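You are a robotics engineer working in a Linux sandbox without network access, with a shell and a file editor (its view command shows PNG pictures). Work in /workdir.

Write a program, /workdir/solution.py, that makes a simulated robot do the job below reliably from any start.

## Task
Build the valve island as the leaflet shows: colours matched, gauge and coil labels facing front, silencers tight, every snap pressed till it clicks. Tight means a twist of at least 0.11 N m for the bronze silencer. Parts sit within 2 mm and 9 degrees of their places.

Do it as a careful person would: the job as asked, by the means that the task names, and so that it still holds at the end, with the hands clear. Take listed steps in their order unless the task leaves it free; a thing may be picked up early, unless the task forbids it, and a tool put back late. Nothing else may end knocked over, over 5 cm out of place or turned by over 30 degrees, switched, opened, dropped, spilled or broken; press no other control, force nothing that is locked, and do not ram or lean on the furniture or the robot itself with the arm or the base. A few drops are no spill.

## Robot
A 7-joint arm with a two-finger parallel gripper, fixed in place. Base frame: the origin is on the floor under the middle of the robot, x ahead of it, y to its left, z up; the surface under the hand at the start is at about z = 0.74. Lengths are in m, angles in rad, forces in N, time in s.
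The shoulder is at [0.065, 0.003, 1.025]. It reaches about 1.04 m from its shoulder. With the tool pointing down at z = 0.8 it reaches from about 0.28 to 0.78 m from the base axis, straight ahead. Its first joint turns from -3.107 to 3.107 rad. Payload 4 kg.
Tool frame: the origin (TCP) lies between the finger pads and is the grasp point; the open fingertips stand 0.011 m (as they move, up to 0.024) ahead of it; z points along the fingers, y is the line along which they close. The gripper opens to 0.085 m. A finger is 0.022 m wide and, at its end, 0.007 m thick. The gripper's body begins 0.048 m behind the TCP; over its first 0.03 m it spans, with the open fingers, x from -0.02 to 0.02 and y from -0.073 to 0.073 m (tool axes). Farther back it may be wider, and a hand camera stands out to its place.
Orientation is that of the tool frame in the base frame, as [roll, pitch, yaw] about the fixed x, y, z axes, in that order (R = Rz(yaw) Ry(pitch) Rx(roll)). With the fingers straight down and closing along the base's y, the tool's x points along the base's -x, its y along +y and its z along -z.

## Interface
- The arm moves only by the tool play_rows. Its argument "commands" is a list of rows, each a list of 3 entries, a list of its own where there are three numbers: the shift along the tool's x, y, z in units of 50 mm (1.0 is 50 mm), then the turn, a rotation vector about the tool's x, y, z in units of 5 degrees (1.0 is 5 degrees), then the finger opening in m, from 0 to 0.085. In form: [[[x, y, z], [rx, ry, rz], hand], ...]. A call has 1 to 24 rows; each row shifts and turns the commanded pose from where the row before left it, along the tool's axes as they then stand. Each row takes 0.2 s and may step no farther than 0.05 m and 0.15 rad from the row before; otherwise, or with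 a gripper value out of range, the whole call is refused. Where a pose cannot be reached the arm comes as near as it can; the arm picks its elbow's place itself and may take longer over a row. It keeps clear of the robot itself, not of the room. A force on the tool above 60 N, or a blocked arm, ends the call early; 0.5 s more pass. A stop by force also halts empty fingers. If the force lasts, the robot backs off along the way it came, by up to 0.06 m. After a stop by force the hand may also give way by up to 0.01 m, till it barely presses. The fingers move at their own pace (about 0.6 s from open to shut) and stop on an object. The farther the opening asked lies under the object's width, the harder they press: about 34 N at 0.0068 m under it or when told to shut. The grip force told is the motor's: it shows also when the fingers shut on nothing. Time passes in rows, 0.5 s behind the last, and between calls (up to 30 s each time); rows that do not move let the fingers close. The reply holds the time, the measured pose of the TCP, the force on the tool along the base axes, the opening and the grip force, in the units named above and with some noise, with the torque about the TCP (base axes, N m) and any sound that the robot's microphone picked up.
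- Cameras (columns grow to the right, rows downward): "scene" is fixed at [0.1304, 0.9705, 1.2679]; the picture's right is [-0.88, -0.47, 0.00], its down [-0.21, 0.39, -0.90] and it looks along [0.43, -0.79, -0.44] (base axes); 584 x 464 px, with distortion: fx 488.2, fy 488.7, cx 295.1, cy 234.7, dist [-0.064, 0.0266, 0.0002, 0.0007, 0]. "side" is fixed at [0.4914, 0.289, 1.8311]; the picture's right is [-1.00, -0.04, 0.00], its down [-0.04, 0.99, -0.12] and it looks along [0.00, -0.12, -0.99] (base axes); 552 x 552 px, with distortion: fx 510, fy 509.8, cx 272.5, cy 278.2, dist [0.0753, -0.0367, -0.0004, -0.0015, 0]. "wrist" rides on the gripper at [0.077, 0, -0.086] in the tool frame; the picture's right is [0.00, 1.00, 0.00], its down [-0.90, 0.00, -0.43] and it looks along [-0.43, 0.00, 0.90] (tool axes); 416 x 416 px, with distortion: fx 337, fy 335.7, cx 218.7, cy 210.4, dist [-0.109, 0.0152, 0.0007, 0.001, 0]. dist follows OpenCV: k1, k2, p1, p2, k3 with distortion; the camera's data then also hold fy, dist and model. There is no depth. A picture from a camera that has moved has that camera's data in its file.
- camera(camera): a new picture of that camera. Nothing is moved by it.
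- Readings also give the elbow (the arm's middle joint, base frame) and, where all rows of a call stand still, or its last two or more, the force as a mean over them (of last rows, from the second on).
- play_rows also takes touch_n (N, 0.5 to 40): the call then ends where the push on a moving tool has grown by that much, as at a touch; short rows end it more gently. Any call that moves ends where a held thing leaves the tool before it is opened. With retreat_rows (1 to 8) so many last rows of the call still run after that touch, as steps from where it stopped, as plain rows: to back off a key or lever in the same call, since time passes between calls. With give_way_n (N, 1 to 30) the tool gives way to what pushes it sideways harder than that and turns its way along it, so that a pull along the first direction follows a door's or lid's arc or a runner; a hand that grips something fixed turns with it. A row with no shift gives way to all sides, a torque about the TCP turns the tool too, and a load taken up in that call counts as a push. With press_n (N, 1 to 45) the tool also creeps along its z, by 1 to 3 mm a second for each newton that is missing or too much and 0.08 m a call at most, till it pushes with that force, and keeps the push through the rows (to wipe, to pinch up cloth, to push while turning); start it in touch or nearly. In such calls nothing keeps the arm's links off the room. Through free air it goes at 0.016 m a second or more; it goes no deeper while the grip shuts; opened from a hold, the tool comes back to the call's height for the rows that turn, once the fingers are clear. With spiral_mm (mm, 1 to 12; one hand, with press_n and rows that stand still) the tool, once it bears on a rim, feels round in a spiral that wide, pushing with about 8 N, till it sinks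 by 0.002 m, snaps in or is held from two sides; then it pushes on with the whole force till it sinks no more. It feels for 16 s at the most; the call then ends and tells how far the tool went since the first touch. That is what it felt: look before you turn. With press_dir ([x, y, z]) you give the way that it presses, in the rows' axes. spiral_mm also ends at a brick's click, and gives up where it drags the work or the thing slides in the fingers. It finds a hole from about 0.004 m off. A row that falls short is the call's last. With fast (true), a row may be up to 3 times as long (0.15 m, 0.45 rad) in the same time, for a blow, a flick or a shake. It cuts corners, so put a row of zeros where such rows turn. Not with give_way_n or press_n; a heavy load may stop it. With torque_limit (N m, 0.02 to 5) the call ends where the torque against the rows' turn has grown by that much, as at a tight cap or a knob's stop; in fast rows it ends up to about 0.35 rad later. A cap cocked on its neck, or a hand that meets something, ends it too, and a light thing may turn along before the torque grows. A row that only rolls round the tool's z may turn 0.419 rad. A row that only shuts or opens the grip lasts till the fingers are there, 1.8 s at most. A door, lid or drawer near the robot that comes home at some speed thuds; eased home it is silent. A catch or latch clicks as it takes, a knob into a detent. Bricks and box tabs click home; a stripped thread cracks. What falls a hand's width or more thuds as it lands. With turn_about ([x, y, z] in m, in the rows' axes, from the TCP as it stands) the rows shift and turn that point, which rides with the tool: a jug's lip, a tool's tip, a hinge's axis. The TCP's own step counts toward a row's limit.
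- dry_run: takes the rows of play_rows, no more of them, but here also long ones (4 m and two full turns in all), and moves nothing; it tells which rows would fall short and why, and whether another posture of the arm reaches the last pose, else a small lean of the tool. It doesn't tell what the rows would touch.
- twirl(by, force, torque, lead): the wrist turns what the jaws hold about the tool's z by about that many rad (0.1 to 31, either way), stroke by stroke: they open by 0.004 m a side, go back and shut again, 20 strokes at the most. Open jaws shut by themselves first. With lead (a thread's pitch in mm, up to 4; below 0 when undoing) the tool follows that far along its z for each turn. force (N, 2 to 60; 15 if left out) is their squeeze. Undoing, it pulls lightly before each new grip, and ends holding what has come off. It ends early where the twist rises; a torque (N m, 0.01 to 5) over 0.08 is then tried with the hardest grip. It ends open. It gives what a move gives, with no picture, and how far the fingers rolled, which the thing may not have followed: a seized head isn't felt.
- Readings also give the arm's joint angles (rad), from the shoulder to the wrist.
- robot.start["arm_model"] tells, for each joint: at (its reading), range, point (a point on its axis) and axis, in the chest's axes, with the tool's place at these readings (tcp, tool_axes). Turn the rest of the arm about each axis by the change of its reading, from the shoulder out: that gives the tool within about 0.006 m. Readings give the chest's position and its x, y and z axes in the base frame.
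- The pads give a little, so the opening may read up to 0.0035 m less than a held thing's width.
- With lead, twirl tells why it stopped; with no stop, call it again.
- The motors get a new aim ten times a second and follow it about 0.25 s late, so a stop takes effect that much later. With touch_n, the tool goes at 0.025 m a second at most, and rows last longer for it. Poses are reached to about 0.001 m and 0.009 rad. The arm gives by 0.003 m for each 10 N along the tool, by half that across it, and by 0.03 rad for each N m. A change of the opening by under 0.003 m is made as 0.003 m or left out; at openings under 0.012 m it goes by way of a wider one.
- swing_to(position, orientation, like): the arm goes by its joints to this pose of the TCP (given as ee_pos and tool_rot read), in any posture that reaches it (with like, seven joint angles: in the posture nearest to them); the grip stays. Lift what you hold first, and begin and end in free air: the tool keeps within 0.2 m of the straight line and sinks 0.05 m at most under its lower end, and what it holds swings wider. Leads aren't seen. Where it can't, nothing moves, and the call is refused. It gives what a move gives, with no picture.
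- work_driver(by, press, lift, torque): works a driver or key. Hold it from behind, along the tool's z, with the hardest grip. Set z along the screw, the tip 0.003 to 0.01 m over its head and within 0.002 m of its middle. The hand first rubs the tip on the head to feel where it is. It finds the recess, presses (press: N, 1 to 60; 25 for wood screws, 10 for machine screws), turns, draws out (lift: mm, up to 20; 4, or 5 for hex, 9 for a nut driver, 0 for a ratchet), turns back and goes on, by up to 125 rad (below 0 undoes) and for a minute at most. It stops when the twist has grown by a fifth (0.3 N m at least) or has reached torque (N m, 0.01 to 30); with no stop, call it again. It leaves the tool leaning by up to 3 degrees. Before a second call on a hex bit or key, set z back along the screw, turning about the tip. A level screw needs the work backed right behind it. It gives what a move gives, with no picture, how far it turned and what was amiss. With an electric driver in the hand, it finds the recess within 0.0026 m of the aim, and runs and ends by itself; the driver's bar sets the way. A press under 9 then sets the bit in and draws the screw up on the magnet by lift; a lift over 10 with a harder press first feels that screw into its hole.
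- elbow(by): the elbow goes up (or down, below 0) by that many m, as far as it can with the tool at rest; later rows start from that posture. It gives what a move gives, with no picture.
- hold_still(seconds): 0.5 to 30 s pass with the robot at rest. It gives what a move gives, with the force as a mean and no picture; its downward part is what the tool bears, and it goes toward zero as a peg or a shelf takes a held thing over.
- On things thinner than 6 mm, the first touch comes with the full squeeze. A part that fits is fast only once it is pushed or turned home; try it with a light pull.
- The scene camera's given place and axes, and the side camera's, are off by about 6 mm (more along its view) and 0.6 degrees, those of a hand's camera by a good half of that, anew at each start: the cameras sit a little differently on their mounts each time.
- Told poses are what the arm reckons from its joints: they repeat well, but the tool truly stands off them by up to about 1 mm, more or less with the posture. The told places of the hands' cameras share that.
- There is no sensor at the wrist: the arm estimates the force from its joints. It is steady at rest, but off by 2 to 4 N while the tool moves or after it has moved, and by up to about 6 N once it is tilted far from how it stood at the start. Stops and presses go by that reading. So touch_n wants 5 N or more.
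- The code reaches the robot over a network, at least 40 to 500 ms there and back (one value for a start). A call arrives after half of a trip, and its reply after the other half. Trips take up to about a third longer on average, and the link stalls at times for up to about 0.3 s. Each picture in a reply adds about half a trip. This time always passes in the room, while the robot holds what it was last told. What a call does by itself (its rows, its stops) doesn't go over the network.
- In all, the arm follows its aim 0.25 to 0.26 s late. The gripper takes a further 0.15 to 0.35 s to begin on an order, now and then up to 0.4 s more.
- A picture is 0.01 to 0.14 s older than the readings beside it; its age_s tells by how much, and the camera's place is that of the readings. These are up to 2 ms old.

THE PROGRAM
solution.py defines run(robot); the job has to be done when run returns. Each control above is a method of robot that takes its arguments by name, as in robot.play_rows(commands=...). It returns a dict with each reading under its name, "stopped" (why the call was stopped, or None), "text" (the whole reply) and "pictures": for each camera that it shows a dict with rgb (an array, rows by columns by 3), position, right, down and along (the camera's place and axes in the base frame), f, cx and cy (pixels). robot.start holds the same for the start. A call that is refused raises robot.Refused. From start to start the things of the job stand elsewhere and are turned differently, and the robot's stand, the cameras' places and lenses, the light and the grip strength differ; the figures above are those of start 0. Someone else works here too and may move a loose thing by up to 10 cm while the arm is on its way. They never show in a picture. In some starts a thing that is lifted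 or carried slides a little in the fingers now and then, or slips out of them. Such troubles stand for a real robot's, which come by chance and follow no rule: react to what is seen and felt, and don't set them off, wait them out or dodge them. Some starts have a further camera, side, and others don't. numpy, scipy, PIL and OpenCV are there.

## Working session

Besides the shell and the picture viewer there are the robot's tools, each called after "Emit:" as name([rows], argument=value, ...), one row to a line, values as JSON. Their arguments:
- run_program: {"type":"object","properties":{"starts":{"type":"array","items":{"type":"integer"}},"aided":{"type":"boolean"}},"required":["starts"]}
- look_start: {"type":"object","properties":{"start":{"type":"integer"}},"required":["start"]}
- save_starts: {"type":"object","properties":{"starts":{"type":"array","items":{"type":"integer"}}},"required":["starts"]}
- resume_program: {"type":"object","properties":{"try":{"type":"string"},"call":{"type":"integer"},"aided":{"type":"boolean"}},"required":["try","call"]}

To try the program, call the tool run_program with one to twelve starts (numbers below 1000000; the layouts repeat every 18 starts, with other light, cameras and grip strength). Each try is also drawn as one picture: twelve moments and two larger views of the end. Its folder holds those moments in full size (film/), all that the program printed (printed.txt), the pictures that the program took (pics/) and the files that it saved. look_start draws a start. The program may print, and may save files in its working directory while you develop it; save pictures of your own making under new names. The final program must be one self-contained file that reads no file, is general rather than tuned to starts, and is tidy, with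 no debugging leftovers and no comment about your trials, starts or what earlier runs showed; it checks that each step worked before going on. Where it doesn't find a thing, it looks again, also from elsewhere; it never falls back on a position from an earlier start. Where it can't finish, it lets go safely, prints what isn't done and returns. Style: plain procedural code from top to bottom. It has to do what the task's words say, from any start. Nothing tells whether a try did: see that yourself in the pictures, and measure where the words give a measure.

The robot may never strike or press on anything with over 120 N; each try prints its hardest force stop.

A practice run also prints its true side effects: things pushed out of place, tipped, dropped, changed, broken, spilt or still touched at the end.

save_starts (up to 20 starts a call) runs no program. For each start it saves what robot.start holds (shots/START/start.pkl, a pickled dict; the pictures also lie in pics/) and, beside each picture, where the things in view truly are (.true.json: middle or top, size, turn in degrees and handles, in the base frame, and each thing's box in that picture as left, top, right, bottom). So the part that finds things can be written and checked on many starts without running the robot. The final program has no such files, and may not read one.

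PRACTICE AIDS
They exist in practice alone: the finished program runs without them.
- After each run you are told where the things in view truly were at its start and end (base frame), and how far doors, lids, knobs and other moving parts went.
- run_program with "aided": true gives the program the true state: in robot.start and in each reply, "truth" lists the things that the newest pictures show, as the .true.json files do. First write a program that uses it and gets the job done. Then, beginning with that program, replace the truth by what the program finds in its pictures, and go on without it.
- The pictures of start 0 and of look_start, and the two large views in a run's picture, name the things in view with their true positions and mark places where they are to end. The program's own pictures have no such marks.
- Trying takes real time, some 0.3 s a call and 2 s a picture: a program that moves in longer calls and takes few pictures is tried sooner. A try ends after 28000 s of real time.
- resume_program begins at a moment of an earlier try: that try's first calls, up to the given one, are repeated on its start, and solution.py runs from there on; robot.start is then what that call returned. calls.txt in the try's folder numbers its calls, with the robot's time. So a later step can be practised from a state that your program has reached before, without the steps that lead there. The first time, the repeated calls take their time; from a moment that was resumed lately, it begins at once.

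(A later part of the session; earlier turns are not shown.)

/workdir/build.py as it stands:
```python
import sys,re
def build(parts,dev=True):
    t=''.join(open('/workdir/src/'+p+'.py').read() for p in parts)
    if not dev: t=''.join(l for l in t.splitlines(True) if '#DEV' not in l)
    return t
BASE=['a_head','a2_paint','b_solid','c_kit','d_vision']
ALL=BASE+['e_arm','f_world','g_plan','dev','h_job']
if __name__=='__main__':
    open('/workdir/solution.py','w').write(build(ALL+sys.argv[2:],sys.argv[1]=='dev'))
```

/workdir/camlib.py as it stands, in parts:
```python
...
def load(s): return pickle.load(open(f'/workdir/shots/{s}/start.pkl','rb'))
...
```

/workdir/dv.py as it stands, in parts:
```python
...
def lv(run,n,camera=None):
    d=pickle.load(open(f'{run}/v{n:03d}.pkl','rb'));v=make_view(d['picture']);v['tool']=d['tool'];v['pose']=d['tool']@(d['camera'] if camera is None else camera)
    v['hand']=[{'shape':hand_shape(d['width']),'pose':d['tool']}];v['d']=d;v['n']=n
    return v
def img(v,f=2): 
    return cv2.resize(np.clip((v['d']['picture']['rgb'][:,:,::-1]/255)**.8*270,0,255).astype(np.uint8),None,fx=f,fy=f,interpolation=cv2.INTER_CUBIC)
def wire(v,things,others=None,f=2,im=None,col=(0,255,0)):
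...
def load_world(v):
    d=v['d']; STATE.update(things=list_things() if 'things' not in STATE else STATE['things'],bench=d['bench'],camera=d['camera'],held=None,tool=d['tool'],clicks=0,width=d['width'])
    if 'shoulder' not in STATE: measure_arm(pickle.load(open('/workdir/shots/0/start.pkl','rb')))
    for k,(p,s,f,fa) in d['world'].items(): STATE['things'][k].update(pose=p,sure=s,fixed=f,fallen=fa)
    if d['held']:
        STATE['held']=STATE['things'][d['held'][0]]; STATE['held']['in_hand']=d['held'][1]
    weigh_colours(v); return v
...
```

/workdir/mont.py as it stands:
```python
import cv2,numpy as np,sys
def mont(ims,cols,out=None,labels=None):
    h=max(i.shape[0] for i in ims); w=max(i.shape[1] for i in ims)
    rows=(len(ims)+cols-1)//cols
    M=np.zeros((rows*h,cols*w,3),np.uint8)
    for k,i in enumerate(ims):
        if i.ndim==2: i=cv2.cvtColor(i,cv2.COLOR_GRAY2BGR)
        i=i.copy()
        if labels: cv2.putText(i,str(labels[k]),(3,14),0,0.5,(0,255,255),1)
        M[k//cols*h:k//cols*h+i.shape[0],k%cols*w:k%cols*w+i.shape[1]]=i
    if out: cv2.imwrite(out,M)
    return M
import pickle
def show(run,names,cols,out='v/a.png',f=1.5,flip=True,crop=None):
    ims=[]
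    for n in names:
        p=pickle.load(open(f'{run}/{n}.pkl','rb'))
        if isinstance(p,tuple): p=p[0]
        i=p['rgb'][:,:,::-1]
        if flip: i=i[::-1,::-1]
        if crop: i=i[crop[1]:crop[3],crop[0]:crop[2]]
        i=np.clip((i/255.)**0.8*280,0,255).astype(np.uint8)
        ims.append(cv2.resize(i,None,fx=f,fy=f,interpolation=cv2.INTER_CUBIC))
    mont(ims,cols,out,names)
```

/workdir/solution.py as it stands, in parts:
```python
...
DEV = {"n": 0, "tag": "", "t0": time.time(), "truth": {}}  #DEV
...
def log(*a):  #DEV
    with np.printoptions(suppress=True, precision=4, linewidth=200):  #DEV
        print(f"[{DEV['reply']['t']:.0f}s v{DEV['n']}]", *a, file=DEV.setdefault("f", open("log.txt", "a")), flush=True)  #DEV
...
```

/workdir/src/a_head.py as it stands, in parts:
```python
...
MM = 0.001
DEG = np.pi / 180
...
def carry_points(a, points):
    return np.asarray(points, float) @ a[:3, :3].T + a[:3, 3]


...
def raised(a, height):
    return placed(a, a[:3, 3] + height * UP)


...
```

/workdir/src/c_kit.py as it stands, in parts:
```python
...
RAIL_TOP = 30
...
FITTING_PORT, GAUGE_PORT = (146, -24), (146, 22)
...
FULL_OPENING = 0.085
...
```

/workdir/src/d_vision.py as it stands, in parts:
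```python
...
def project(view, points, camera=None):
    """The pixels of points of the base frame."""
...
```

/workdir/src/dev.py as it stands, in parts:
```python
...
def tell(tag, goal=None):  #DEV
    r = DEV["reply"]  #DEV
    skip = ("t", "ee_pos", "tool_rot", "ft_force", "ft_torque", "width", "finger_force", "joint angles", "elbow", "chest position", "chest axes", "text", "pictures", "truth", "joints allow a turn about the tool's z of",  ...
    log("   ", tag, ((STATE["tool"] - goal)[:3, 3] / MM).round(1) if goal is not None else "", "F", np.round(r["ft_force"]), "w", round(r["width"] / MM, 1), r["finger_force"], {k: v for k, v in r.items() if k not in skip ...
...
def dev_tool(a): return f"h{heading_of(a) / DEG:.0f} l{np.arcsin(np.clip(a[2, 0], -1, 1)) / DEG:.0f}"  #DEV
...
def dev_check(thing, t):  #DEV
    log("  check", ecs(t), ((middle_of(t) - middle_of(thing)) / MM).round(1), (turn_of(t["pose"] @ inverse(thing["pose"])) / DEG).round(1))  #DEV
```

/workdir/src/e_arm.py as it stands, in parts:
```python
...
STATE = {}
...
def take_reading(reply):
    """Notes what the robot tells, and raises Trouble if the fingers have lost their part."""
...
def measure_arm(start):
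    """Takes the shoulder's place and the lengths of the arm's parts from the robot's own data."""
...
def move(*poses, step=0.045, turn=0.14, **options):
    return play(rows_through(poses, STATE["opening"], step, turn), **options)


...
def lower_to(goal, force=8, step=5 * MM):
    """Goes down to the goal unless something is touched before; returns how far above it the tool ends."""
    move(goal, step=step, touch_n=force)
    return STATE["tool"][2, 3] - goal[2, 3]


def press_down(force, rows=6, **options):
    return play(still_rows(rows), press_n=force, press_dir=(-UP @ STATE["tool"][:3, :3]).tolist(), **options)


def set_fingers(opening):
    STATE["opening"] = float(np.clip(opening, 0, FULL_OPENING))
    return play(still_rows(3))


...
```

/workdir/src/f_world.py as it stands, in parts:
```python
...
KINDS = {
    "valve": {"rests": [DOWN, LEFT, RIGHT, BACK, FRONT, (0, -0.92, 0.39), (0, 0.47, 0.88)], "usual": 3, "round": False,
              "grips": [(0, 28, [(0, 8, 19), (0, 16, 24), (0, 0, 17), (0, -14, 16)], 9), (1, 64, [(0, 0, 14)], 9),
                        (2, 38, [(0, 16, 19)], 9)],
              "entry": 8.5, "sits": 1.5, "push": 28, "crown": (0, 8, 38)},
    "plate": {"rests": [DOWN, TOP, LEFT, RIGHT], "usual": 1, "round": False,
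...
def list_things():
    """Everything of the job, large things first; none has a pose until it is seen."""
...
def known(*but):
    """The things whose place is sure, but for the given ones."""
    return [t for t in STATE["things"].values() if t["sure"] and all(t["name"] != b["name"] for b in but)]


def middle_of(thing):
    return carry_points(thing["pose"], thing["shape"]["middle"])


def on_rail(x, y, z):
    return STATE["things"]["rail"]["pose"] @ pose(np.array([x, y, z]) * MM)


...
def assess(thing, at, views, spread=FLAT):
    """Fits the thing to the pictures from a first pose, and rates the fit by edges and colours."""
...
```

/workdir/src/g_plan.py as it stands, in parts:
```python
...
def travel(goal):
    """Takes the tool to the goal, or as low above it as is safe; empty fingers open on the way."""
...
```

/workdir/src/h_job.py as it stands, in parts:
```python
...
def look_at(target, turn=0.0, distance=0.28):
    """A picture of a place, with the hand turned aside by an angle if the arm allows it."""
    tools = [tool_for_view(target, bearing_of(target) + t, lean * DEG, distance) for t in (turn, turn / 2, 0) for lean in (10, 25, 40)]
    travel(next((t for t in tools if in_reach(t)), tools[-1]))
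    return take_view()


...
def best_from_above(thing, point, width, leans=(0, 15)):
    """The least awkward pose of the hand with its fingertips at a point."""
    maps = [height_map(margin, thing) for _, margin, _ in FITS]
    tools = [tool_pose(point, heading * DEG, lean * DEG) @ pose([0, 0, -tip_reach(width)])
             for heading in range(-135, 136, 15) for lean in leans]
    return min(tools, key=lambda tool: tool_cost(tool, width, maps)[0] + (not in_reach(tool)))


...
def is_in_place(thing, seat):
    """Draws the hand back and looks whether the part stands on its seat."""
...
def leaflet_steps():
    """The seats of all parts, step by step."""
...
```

View /workdir/v/a.png

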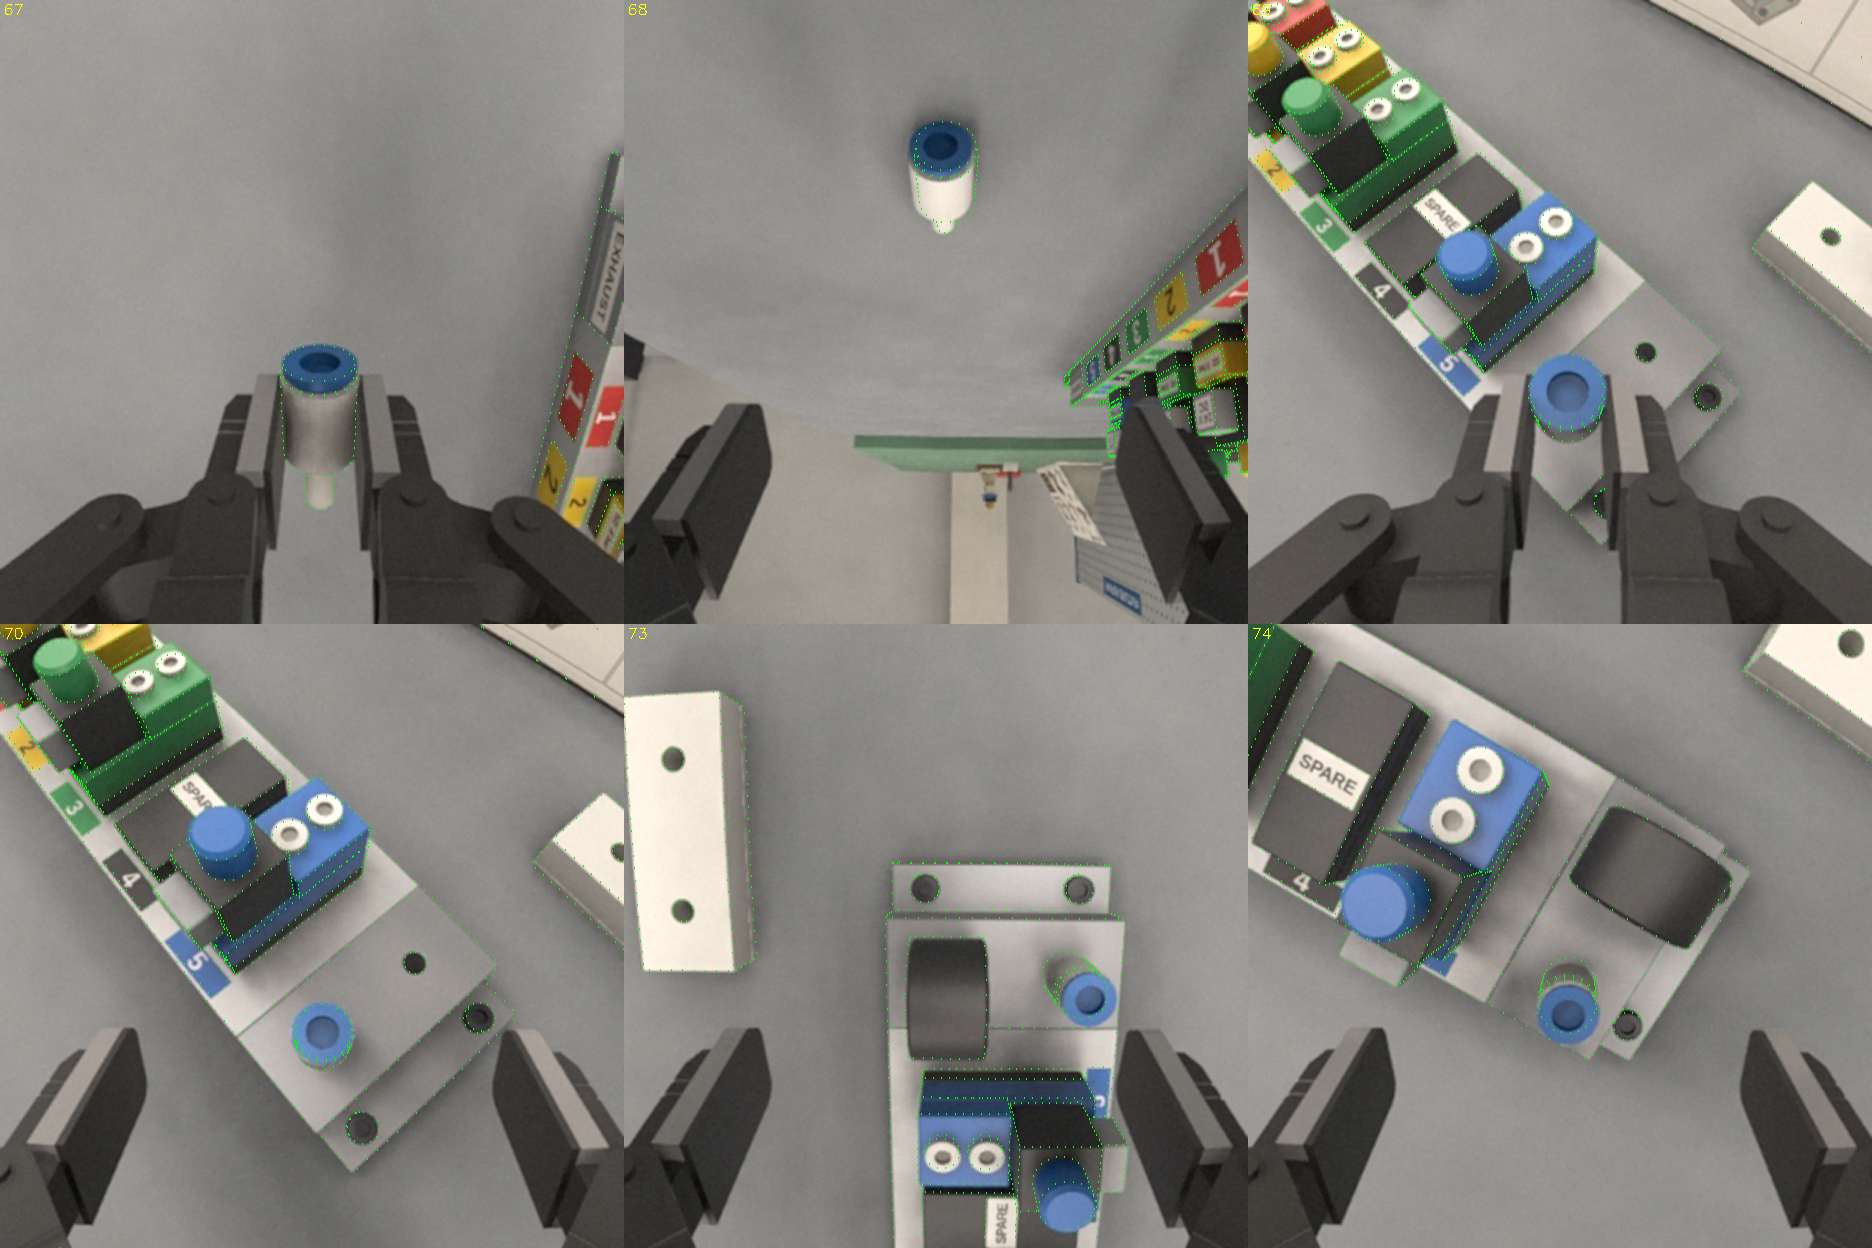

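```bash
cd /workdir && grep -n "camera" runs/010_start2/calls.txt | sed -n '68,74p'; cat > src/x_res.py <<'EOF'
def resume(robot, run, n):
    d = pickle.load(open(f"/workdir/runs/{run}/v{n:03d}.pkl", "rb"))
    STATE.update(robot=robot, opening=FULL_OPENING, camera=d["camera"], things=list_things(), held=None, clicks=0, bench=d["bench"])
    take_reading(robot.start)
    measure_arm(pickle.load(open("/workdir/shots/0/start.pkl", "rb")))
    for k, (p, s, f, fa) in d["world"].items(): STATE["things"][k].update(pose=p, sure=s, fixed=f, fallen=fa)
    if d["held"]:
        t = STATE["held"] = STATE["things"][d["held"][0]]; t["in_hand"] = d["held"][1]
        t["width"] = min((g[1] * MM for g in KINDS[t["kind"]]["grips"]), key=lambda w: abs(w - d["width"])); STATE["opening"] = t["width"] - 10 * MM
    DEV["n"] = n
    steps = leaflet_steps()
    for s in sum(steps, []):
        for t in known():
            if t["fixed"] and t["kind"] == s["kind"] and np.linalg.norm((t["pose"] - on_rail(*s["place"]))[:3, 3]) < 0.01: s["part"] = t
    return steps


EOF
cat > src/x_run.py <<'EOF'
def run(robot):
    resume(robot, "010_start2", 70)
    thing = STATE["things"]["fitting"]
    tool = best_from_above(thing, carry_points(thing["pose"], np.array(KINDS[thing["kind"]]["crown"]) * MM), 0)
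    log(dev_tool(tool))
    travel(tool); set_fingers(0)
    move(raised(tool, STATE["tool"][2, 3] - tool[2, 3]), step=0.01)
    lower_to(raised(tool, -4 * MM), 6, 3 * MM); tell("touch", tool)
    for force in (6, 10, 14, 18, 22, 26, 30, 35, 40):
        press_down(force); tell(f"press {force}", tool)
    press_down(2, 3)
    is_in_place(thing, None)
    for turn in (-70, 70): 
        v = look_at(middle_of(thing), turn * DEG, 0.17)
        dev_check(thing, assess(thing, thing["pose"], [v], [1 * MM, 1 * MM, 3 * MM, 0.03, 0.03, 0.1]))
EOF
python build.py dev x_res x_run
```

```text
517:517 1006.2 s camera
525:525 1025.5 s camera
542:542 1063.0 s camera
553:553 1081.2 s camera
561:561 1091.8 s camera
577:577 1111.8 s camera
580:580 1118.2 s camera
```

Emit:
resume_program(try="runs/010_start2", call=542, aided=true)

```text
start 2: the program ran to its end; ended at 1105 s after 27 calls; force stops 0; side effects: none; picture: runs/011_start2/film.png
truly, at the start (base frame, m): black solenoid coil middle [0.59, 0.394, 0.754], turned -66.0 degrees; black solenoid coil middle [0.473, 0.343, 0.754], turned -90.0 degrees; black solenoid coil middle [0.54, -0.048, 0.754], turned -101.0 degrees; black solenoid coil middle [0.455, -0.129, 0.754], turned -107.0 degrees; red clamp valve middle [0.809, 0.389, 0.769], turned -105.0 degrees; red coil cap middle [0.717, 0.207, 0.747], turned 91.0 degrees; yellow clamp valve middle [0.665, 0.34, 0.769], turned -99.0 degrees; yellow coil cap middle [0.569, 0.121, 0.747], turned -82.0 degrees; green clamp valve middle [0.645, -0.135, 0.754], turned -172.0 degrees; green coil cap middle [0.479, -0.264, 0.747], turned 91.0 degrees; blue clamp valve middle [0.759, -0.208, 0.769], turned -119.0 degrees; blue coil cap middle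 [0.712, -0.039, 0.747], turned 62.0 degrees; black blanking plate middle [0.652, -0.321, 0.748], turned -161.0 degrees; bronze silencer middle [0.765, 0.33, 0.78], turned -90.0 degrees; bronze silencer middle [0.765, 0.27, 0.78], turned -90.0 degrees; pressure gauge middle [0.765, -0.13, 0.781], turned -90.0 degrees
truly, at the end (base frame, m): black solenoid coil middle [0.616, 0.192, 0.808], turned -90.0 degrees; black solenoid coil middle [0.616, 0.008, 0.808], turned -89.0 degrees; black solenoid coil middle [0.616, 0.146, 0.808], turned -90.0 degrees; black solenoid coil middle [0.616, 0.1, 0.808], turned -91.0 degrees; red clamp valve middle [0.635, 0.192, 0.8], turned -90.0 degrees; red coil cap middle [0.621, 0.192, 0.829], turned 91.0 degrees; yellow clamp valve middle [0.635, 0.146, 0.8], turned -90.0 degrees; yellow coil cap middle [0.621, 0.146, 0.829], turned -79.0 degrees; green clamp valve middle [0.635, 0.1, 0.8], turned -90.0 degrees; green coil cap middle [0.621, 0.1, 0.829], turned 135.0 degrees; blue clamp valve middle [0.635, 0.008, 0.8], turned -90.0 degrees; blue coil cap middle [0.621, 0.008, 0.829], turned 61.0 degrees; black blanking plate middle [0.635, 0.054, 0.779], turned -90.0 degrees; bronze silencer middle [0.613, 0.246, 0.787], turned -131.0 degrees; bronze silencer middle [0.659, 0.246, 0.787], turned -97.0 degrees; pressure gauge middle [0.765, -0.13, 0.781], turned -90.0 degrees
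```

```bash
cd /workdir; cat $(ls -d runs/* | tail -1)/log.txt | cut -c1-200
```

```text
[1063s v70] h0 l0
[1072s v70]     touch [ 0.7 -0.2  5.5] F [ 1. -0.  4.] w 0.0 33.4  stop
[1074s v70]     press 6 [ 0.5 -1.1  5.6] F [2. 0. 6.] w 0.0 33.3  
[1076s v70]     press 10 [ 0.6 -0.6  5.5] F [ 2. -0.  9.] w 0.0 33.4  
[1077s v70]     press 14 [ 0.6 -0.8  5.1] F [ 2.  0. 13.] w 0.0 33.7  
[1079s v70]     press 18 [ 0.7 -0.4  4.6] F [ 0. -0. 17.] w 0.0 32.7  
[1081s v70]     press 22 [ 1.  -0.6  3.8] F [-1. -0. 22.] w 0.0 33.2  
[1082s v70]    . snap  w 0.0 [0.6116, -0.0465, 0.8217]
[1082s v70]     press 26 [ 0.7 -0.1 -0.3] F [-1.  1. 26.] w 0.0 32.8  
[1084s v70]     press 30 [ 0.6 -0.1 -0.3] F [-2.  0. 30.] w 0.0 32.9  
[1086s v70]     press 35 [ 0.7 -0.1 -0.3] F [-3.  1. 35.] w 0.0 32.8  
[1088s v70]     press 40 [ 0.8 -0.2 -0.3] F [-5.  1. 40.] w 0.0 32.7  
[1093s v71]   check e/c/s 0.63 0.99 0.99 [ 1.  -0.   3.6] [ 0.7  0.7 -0.1]
[1098s v72]   check e/c/s 0.70 0.97 1.00 [-0.  -0.8  5.3] [ 1.  -0.  -0.2]
[1105s v73]   check e/c/s 0.67 1.02 1.00 [0.4 1.  4.7] [-0.2  0.2 -0.4]
```

```bash
cd /workdir && python - <<'EOF'
exec(open('/workdir/dv.py').read())
ims=[]
for run,n in [('010',73),('010',74),('011',71),('011',72),('011',73),('010',66)]:
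    v=load_world(lv(f'/workdir/runs/{run}_start2',n)); t=STATE['things']['fitting']
    if n!=66: t['pose']=on_rail(*FITTING_PORT,RAIL_TOP)
    px=project(v,middle_of(t)).astype(int)
    for w in (0,1):
        im=wire(v,[t],v['hand']+known(t),f=4) if w else img(v,4)
        im=cv2.copyMakeBorder(im,200,200,200,200,0)
        ims.append(im[px[1]*4+20:px[1]*4+380,px[0]*4+50:px[0]*4+350])
mont(ims[::2]+ims[1::2],6,'v/a.png')
EOF
```

```text
(no output)
```

View /workdir/v/a.png

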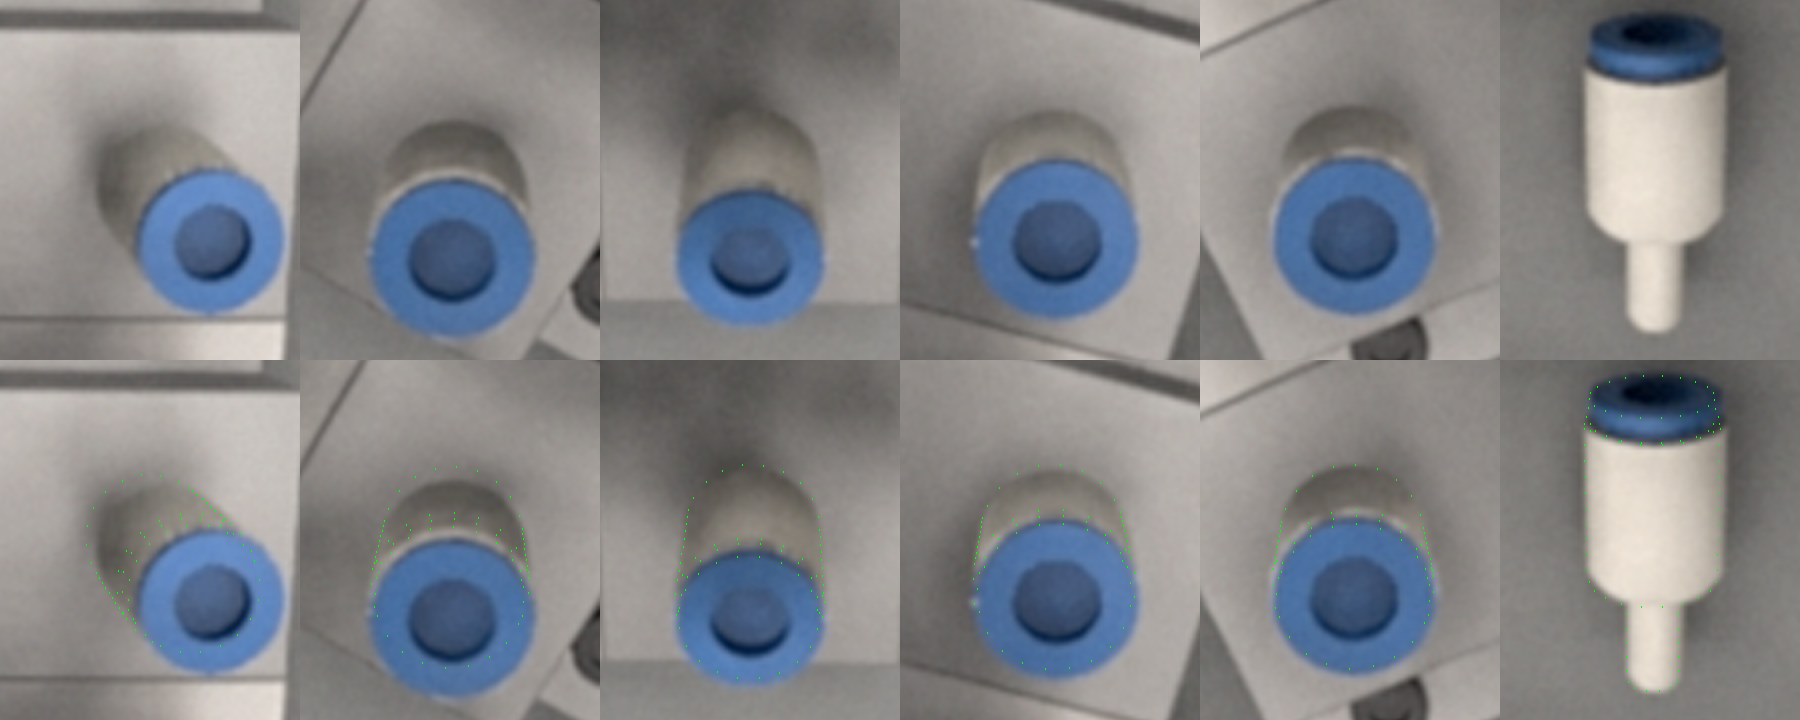

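```bash
cd /workdir && cat build.py && wc -l src/*.py && cat src/a_head.py src/a2_paint.py src/b_solid.py
```

```text
import sys,re
def build(parts,dev=True):
    t=''.join(open('/workdir/src/'+p+'.py').read() for p in parts)
    if not dev: t=''.join(l for l in t.splitlines(True) if '#DEV' not in l)
    return t
BASE=['a_head','a2_paint','b_solid','c_kit','d_vision']
ALL=BASE+['e_arm','f_world','g_plan','dev','h_job']
if __name__=='__main__':
    open('/workdir/solution.py','w').write(build(ALL+sys.argv[2:],sys.argv[1]=='dev'))
   24 src/a2_paint.py
   60 src/a_head.py
  110 src/b_solid.py
  114 src/c_kit.py
  145 src/d_vision.py
   30 src/dev.py
  137 src/e_arm.py
  378 src/f_world.py
  176 src/g_plan.py
  332 src/h_job.py
   97 src/x_exp.py
   17 src/x_res.py
   15 src/x_run.py
 1635 total
"""Builds the valve island of the leaflet, guided by the hand camera and by touch.

Poses are 4 x 4 matrices in the base frame. Shapes are written in mm, all else is in m.
A part's own frame has x to the right, y to the back and z up, as the part sits on the rail.
"""
from itertools import product

import cv2
import numpy as np
from scipy.spatial.transform import Rotation

MM = 0.001
DEG = np.pi / 180
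UP = np.array([0.0, 0.0, 1.0])


# ---------------------------------------------------------------- poses

def pose(shift=(0, 0, 0), turn=(0, 0, 0)):
    """A pose from a shift and a rotation vector."""
    result = np.eye(4)
    result[:3, :3] = cv2.Rodrigues(np.array(turn, float))[0]
    result[:3, 3] = shift
    return result


def inverse(a):
    result = np.eye(4)
    result[:3, :3] = a[:3, :3].T
    result[:3, 3] = -a[:3, :3].T @ a[:3, 3]
    return result


def carry_points(a, points):
    return np.asarray(points, float) @ a[:3, :3].T + a[:3, 3]


def turn_of(a):
    return Rotation.from_matrix(a[:3, :3]).as_rotvec()


def placed(a, position):
    """The pose with its turn kept, at another position."""
    result = a.copy()
    result[:3, 3] = position
    return result


def raised(a, height):
    return placed(a, a[:3, 3] + height * UP)


def wrapped(angle):
    return (angle + np.pi) % (2 * np.pi) - np.pi


def unit(v):
    return v / np.maximum(np.linalg.norm(v, axis=-1, keepdims=True), 1e-12)


# ---------------------------------------------------------------- paints

# Red, green and blue relative to the bench top, of a face that looks up and of one that looks sideways.
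PAINTS = {
    "bench": ((1.0, 1.0, 1.0), (1.0, 1.0, 1.0)),
    "black": ((0.58, 0.56, 0.55), (0.23, 0.22, 0.22)),
    "hole": ((0.12, 0.12, 0.12), (0.1, 0.1, 0.1)),
    "gasket": ((0.64, 0.62, 0.62), (0.4, 0.4, 0.4)),
    "red": ((1.65, 0.55, 0.5), (0.77, 0.24, 0.22)),
    "yellow": ((1.94, 1.56, 0.51), (0.83, 0.64, 0.17)),
    "green": ((0.56, 1.2, 0.72), (0.22, 0.52, 0.31)),
    "blue": ((0.57, 0.92, 1.5), (0.22, 0.41, 0.72)),
    "white": ((1.8, 1.73, 1.65), (0.95, 0.92, 0.88)),
    "dial": ((1.8, 1.73, 1.65), (1.29, 1.25, 1.19)),
    "alloy": ((1.79, 1.75, 1.74), (0.66, 0.65, 0.64)),
    "grey": ((1.3, 1.28, 1.27), (0.56, 0.55, 0.55)),
    "steel": ((1.35, 1.33, 1.3), (0.8, 0.8, 0.78)),
    "bronze": ((1.28, 0.94, 0.55), (0.89, 0.65, 0.37)),
    "brass": ((1.7, 1.3, 0.55), (1.2, 0.92, 0.4)),
}
PAINT_INDEX = {name: i for i, name in enumerate(PAINTS)}
PAINT_TOP, PAINT_SIDE = np.array(list(PAINTS.values())).transpose(1, 0, 2)


# ---------------------------------------------------------------- solids

def prism(outline, low, high, paint, axis=2, smooth=False, taper=1.0):
    """A convex outline drawn out along z (axis 2), y (axis 1) or x (axis 0)."""
    outline = np.array(outline, float)
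    n = len(outline)
    top = outline.mean(0) + taper * (outline - outline.mean(0))
    corners = np.vstack([np.insert(outline, axis, low, axis=1), np.insert(top, axis, high, axis=1)]) * MM
    faces = [[i, (i + 1) % n, n + (i + 1) % n, n + i] for i in range(n)]
    faces += [list(range(n)), list(range(n, 2 * n))]
    first, second, third = (corners[[face[k] for face in faces]] for k in range(3))
    normals = unit(np.cross(second - first, third - first))
    normals *= np.sign(np.sum(normals * (first - corners.mean(0)), 1))[:, None]
    edges = [(n + i, n + (i + 1) % n, i, n + 1, False) for i in range(n)]
    if abs(high - low) > 0.3:
        edges += [(i, (i + 1) % n, i, n, False) for i in range(n)]
        edges += [(i, n + i, (i - 1) % n, i, smooth) for i in range(n)]
    return {"corners": corners, "faces": faces, "normals": normals, "offsets": np.sum(normals * first, 1),
            "edges": edges, "paint": paint, "flat": abs(high - low) <= 0.3}


def box(x0, x1, y0, y1, z0, z1, paint):
    return prism([(x0, y0), (x1, y0), (x1, y1), (x0, y1)], z0, z1, paint)


def cylinder(a, b, radius, low, high, paint, axis=2, sides=20, taper=1.0):
    angles = np.arange(sides) * 2 * np.pi / sides
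    radius = radius * (1 + 3.3 / sides ** 2)
    outline = np.c_[a + radius * np.cos(angles), b + radius * np.sin(angles)]
    return prism(outline, low, high, paint, axis, True, taper)


def face_samples(corners, spacing):
    """Points spread over a convex face, and the area that each stands for."""
    area = np.linalg.norm(np.cross(corners, np.roll(corners, -1, 0)).sum(0)) / 2
    if len(corners) == 4:
        a, b = (max(1, round(np.linalg.norm(corners[k] - corners[0]) / spacing)) for k in (1, 3))
        u, v = (g.reshape(-1, 1) for g in np.meshgrid((np.arange(a) + 0.5) / a, (np.arange(b) + 0.5) / b))
        points = (1 - v) * ((1 - u) * corners[0] + u * corners[1]) + v * ((1 - u) * corners[3] + u * corners[2])
    else:
        k = np.arange(max(3, round(area / spacing ** 2)))
        around = k * 0.618034 % 1 * len(corners)
        i = around.astype(int)
        rim = corners[i] + (around - i)[:, None] * (corners[(i + 1) % len(corners)] - corners[i])
        points = corners.mean(0) + np.sqrt((k + 0.5) / len(k))[:, None] * (rim - corners.mean(0))
    return points, area / len(points)


def shape(solids, spacing=2.5 * MM):
    """Joins solids into one shape, with points on its edges and on its skin."""
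    s = {"solids": solids,
         "normals": np.vstack([q["normals"] for q in solids]),
         "offsets": np.concatenate([q["offsets"] for q in solids]),
         "first": np.cumsum([0] + [len(q["offsets"]) for q in solids[:-1]]),
         "paint": np.array([PAINT_INDEX[q["paint"]] for q in solids]),
         "corners": np.vstack([q["corners"] for q in solids])}
    s["low"], s["high"] = s["corners"].min(0), s["corners"].max(0)
    s["middle"] = (s["low"] + s["high"]) / 2
    s["radius"] = np.linalg.norm(s["corners"] - s["middle"], axis=1).max()
    edge, skin = [], []
    for q in solids:
        for i, j, a, b, smooth in q["edges"]:
            step = q["corners"][j] - q["corners"][i]
            length = np.linalg.norm(step)
            n = max(1, round(length / spacing))
            edge += [[*(q["corners"][i] + step * (k + 0.5) / n), *(step / length), *q["normals"][a],
                      *q["normals"][b], smooth, length / n] for k in range(n)]
        for face, normal in zip(q["faces"], q["normals"]):
            points, area = face_samples(q["corners"][face], spacing)
            skin += [[*p, *normal, area, PAINT_INDEX[q["paint"]]] for p in points]
    edge, skin = np.array(edge), np.array(skin)
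    skin = skin[(skin[:, 6] > 0.1 * MM ** 2) & (distance_to(s, skin[:, :3] + 0.03 * MM * skin[:, 3:6]) > 0)]
    s.update(edge=edge[:, :3], edge_along=edge[:, 3:6], edge_left=edge[:, 6:9], edge_right=edge[:, 9:12],
             edge_smooth=edge[:, 12] > 0, edge_length=edge[:, 13],
             skin=skin[:, :3], skin_normal=skin[:, 3:6], skin_area=skin[:, 6], skin_paint=skin[:, 7].astype(int))
    return s


def distance_to(s, points):
    """A lower bound of the distance of points, in the shape's frame, from the shape; below 0 inside it."""
    return np.maximum.reduceat(points @ s["normals"].T - s["offsets"], s["first"], axis=1).min(1)


def cast(things, origin, rays):
    """Follows unit rays from a point: the distance, paint and normal of what each meets first."""
    depth = np.full(len(rays), np.inf)
    paint = np.zeros(len(rays), int)
    normal = np.tile(UP, (len(rays), 1))
    for thing in things:
        s, turn = thing["shape"], thing["pose"][:3, :3]
        start, local = (origin - thing["pose"][:3, 3]) @ turn, rays @ turn
        towards = s["middle"] - start
        near = np.flatnonzero(towards @ towards - np.maximum(local @ towards, 0) ** 2 < s["radius"] ** 2)
        if len(near) == 0:
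            continue
        slope = local[near] @ s["normals"].T
        slope[np.abs(slope) < 1e-9] = 1e-9
        cross = (s["offsets"] - s["normals"] @ start) / slope
        entries = np.where(slope < 0, cross, -np.inf)
        entry = np.maximum.reduceat(entries, s["first"], axis=1)
        leave = np.minimum.reduceat(np.where(slope > 0, cross, np.inf), s["first"], axis=1)
        entry[(entry > leave) | (entry < 0)] = np.inf
        solid, first_hit = entry.argmin(1), entry.min(1)
        nearer = first_hit < depth[near]
        face = (entries[nearer] == first_hit[nearer, None]).argmax(1)
        hit = near[nearer]
        depth[hit], paint[hit], normal[hit] = first_hit[nearer], s["paint"][solid[nearer]], s["normals"][face] @ turn.T
    return depth, paint, normal
```

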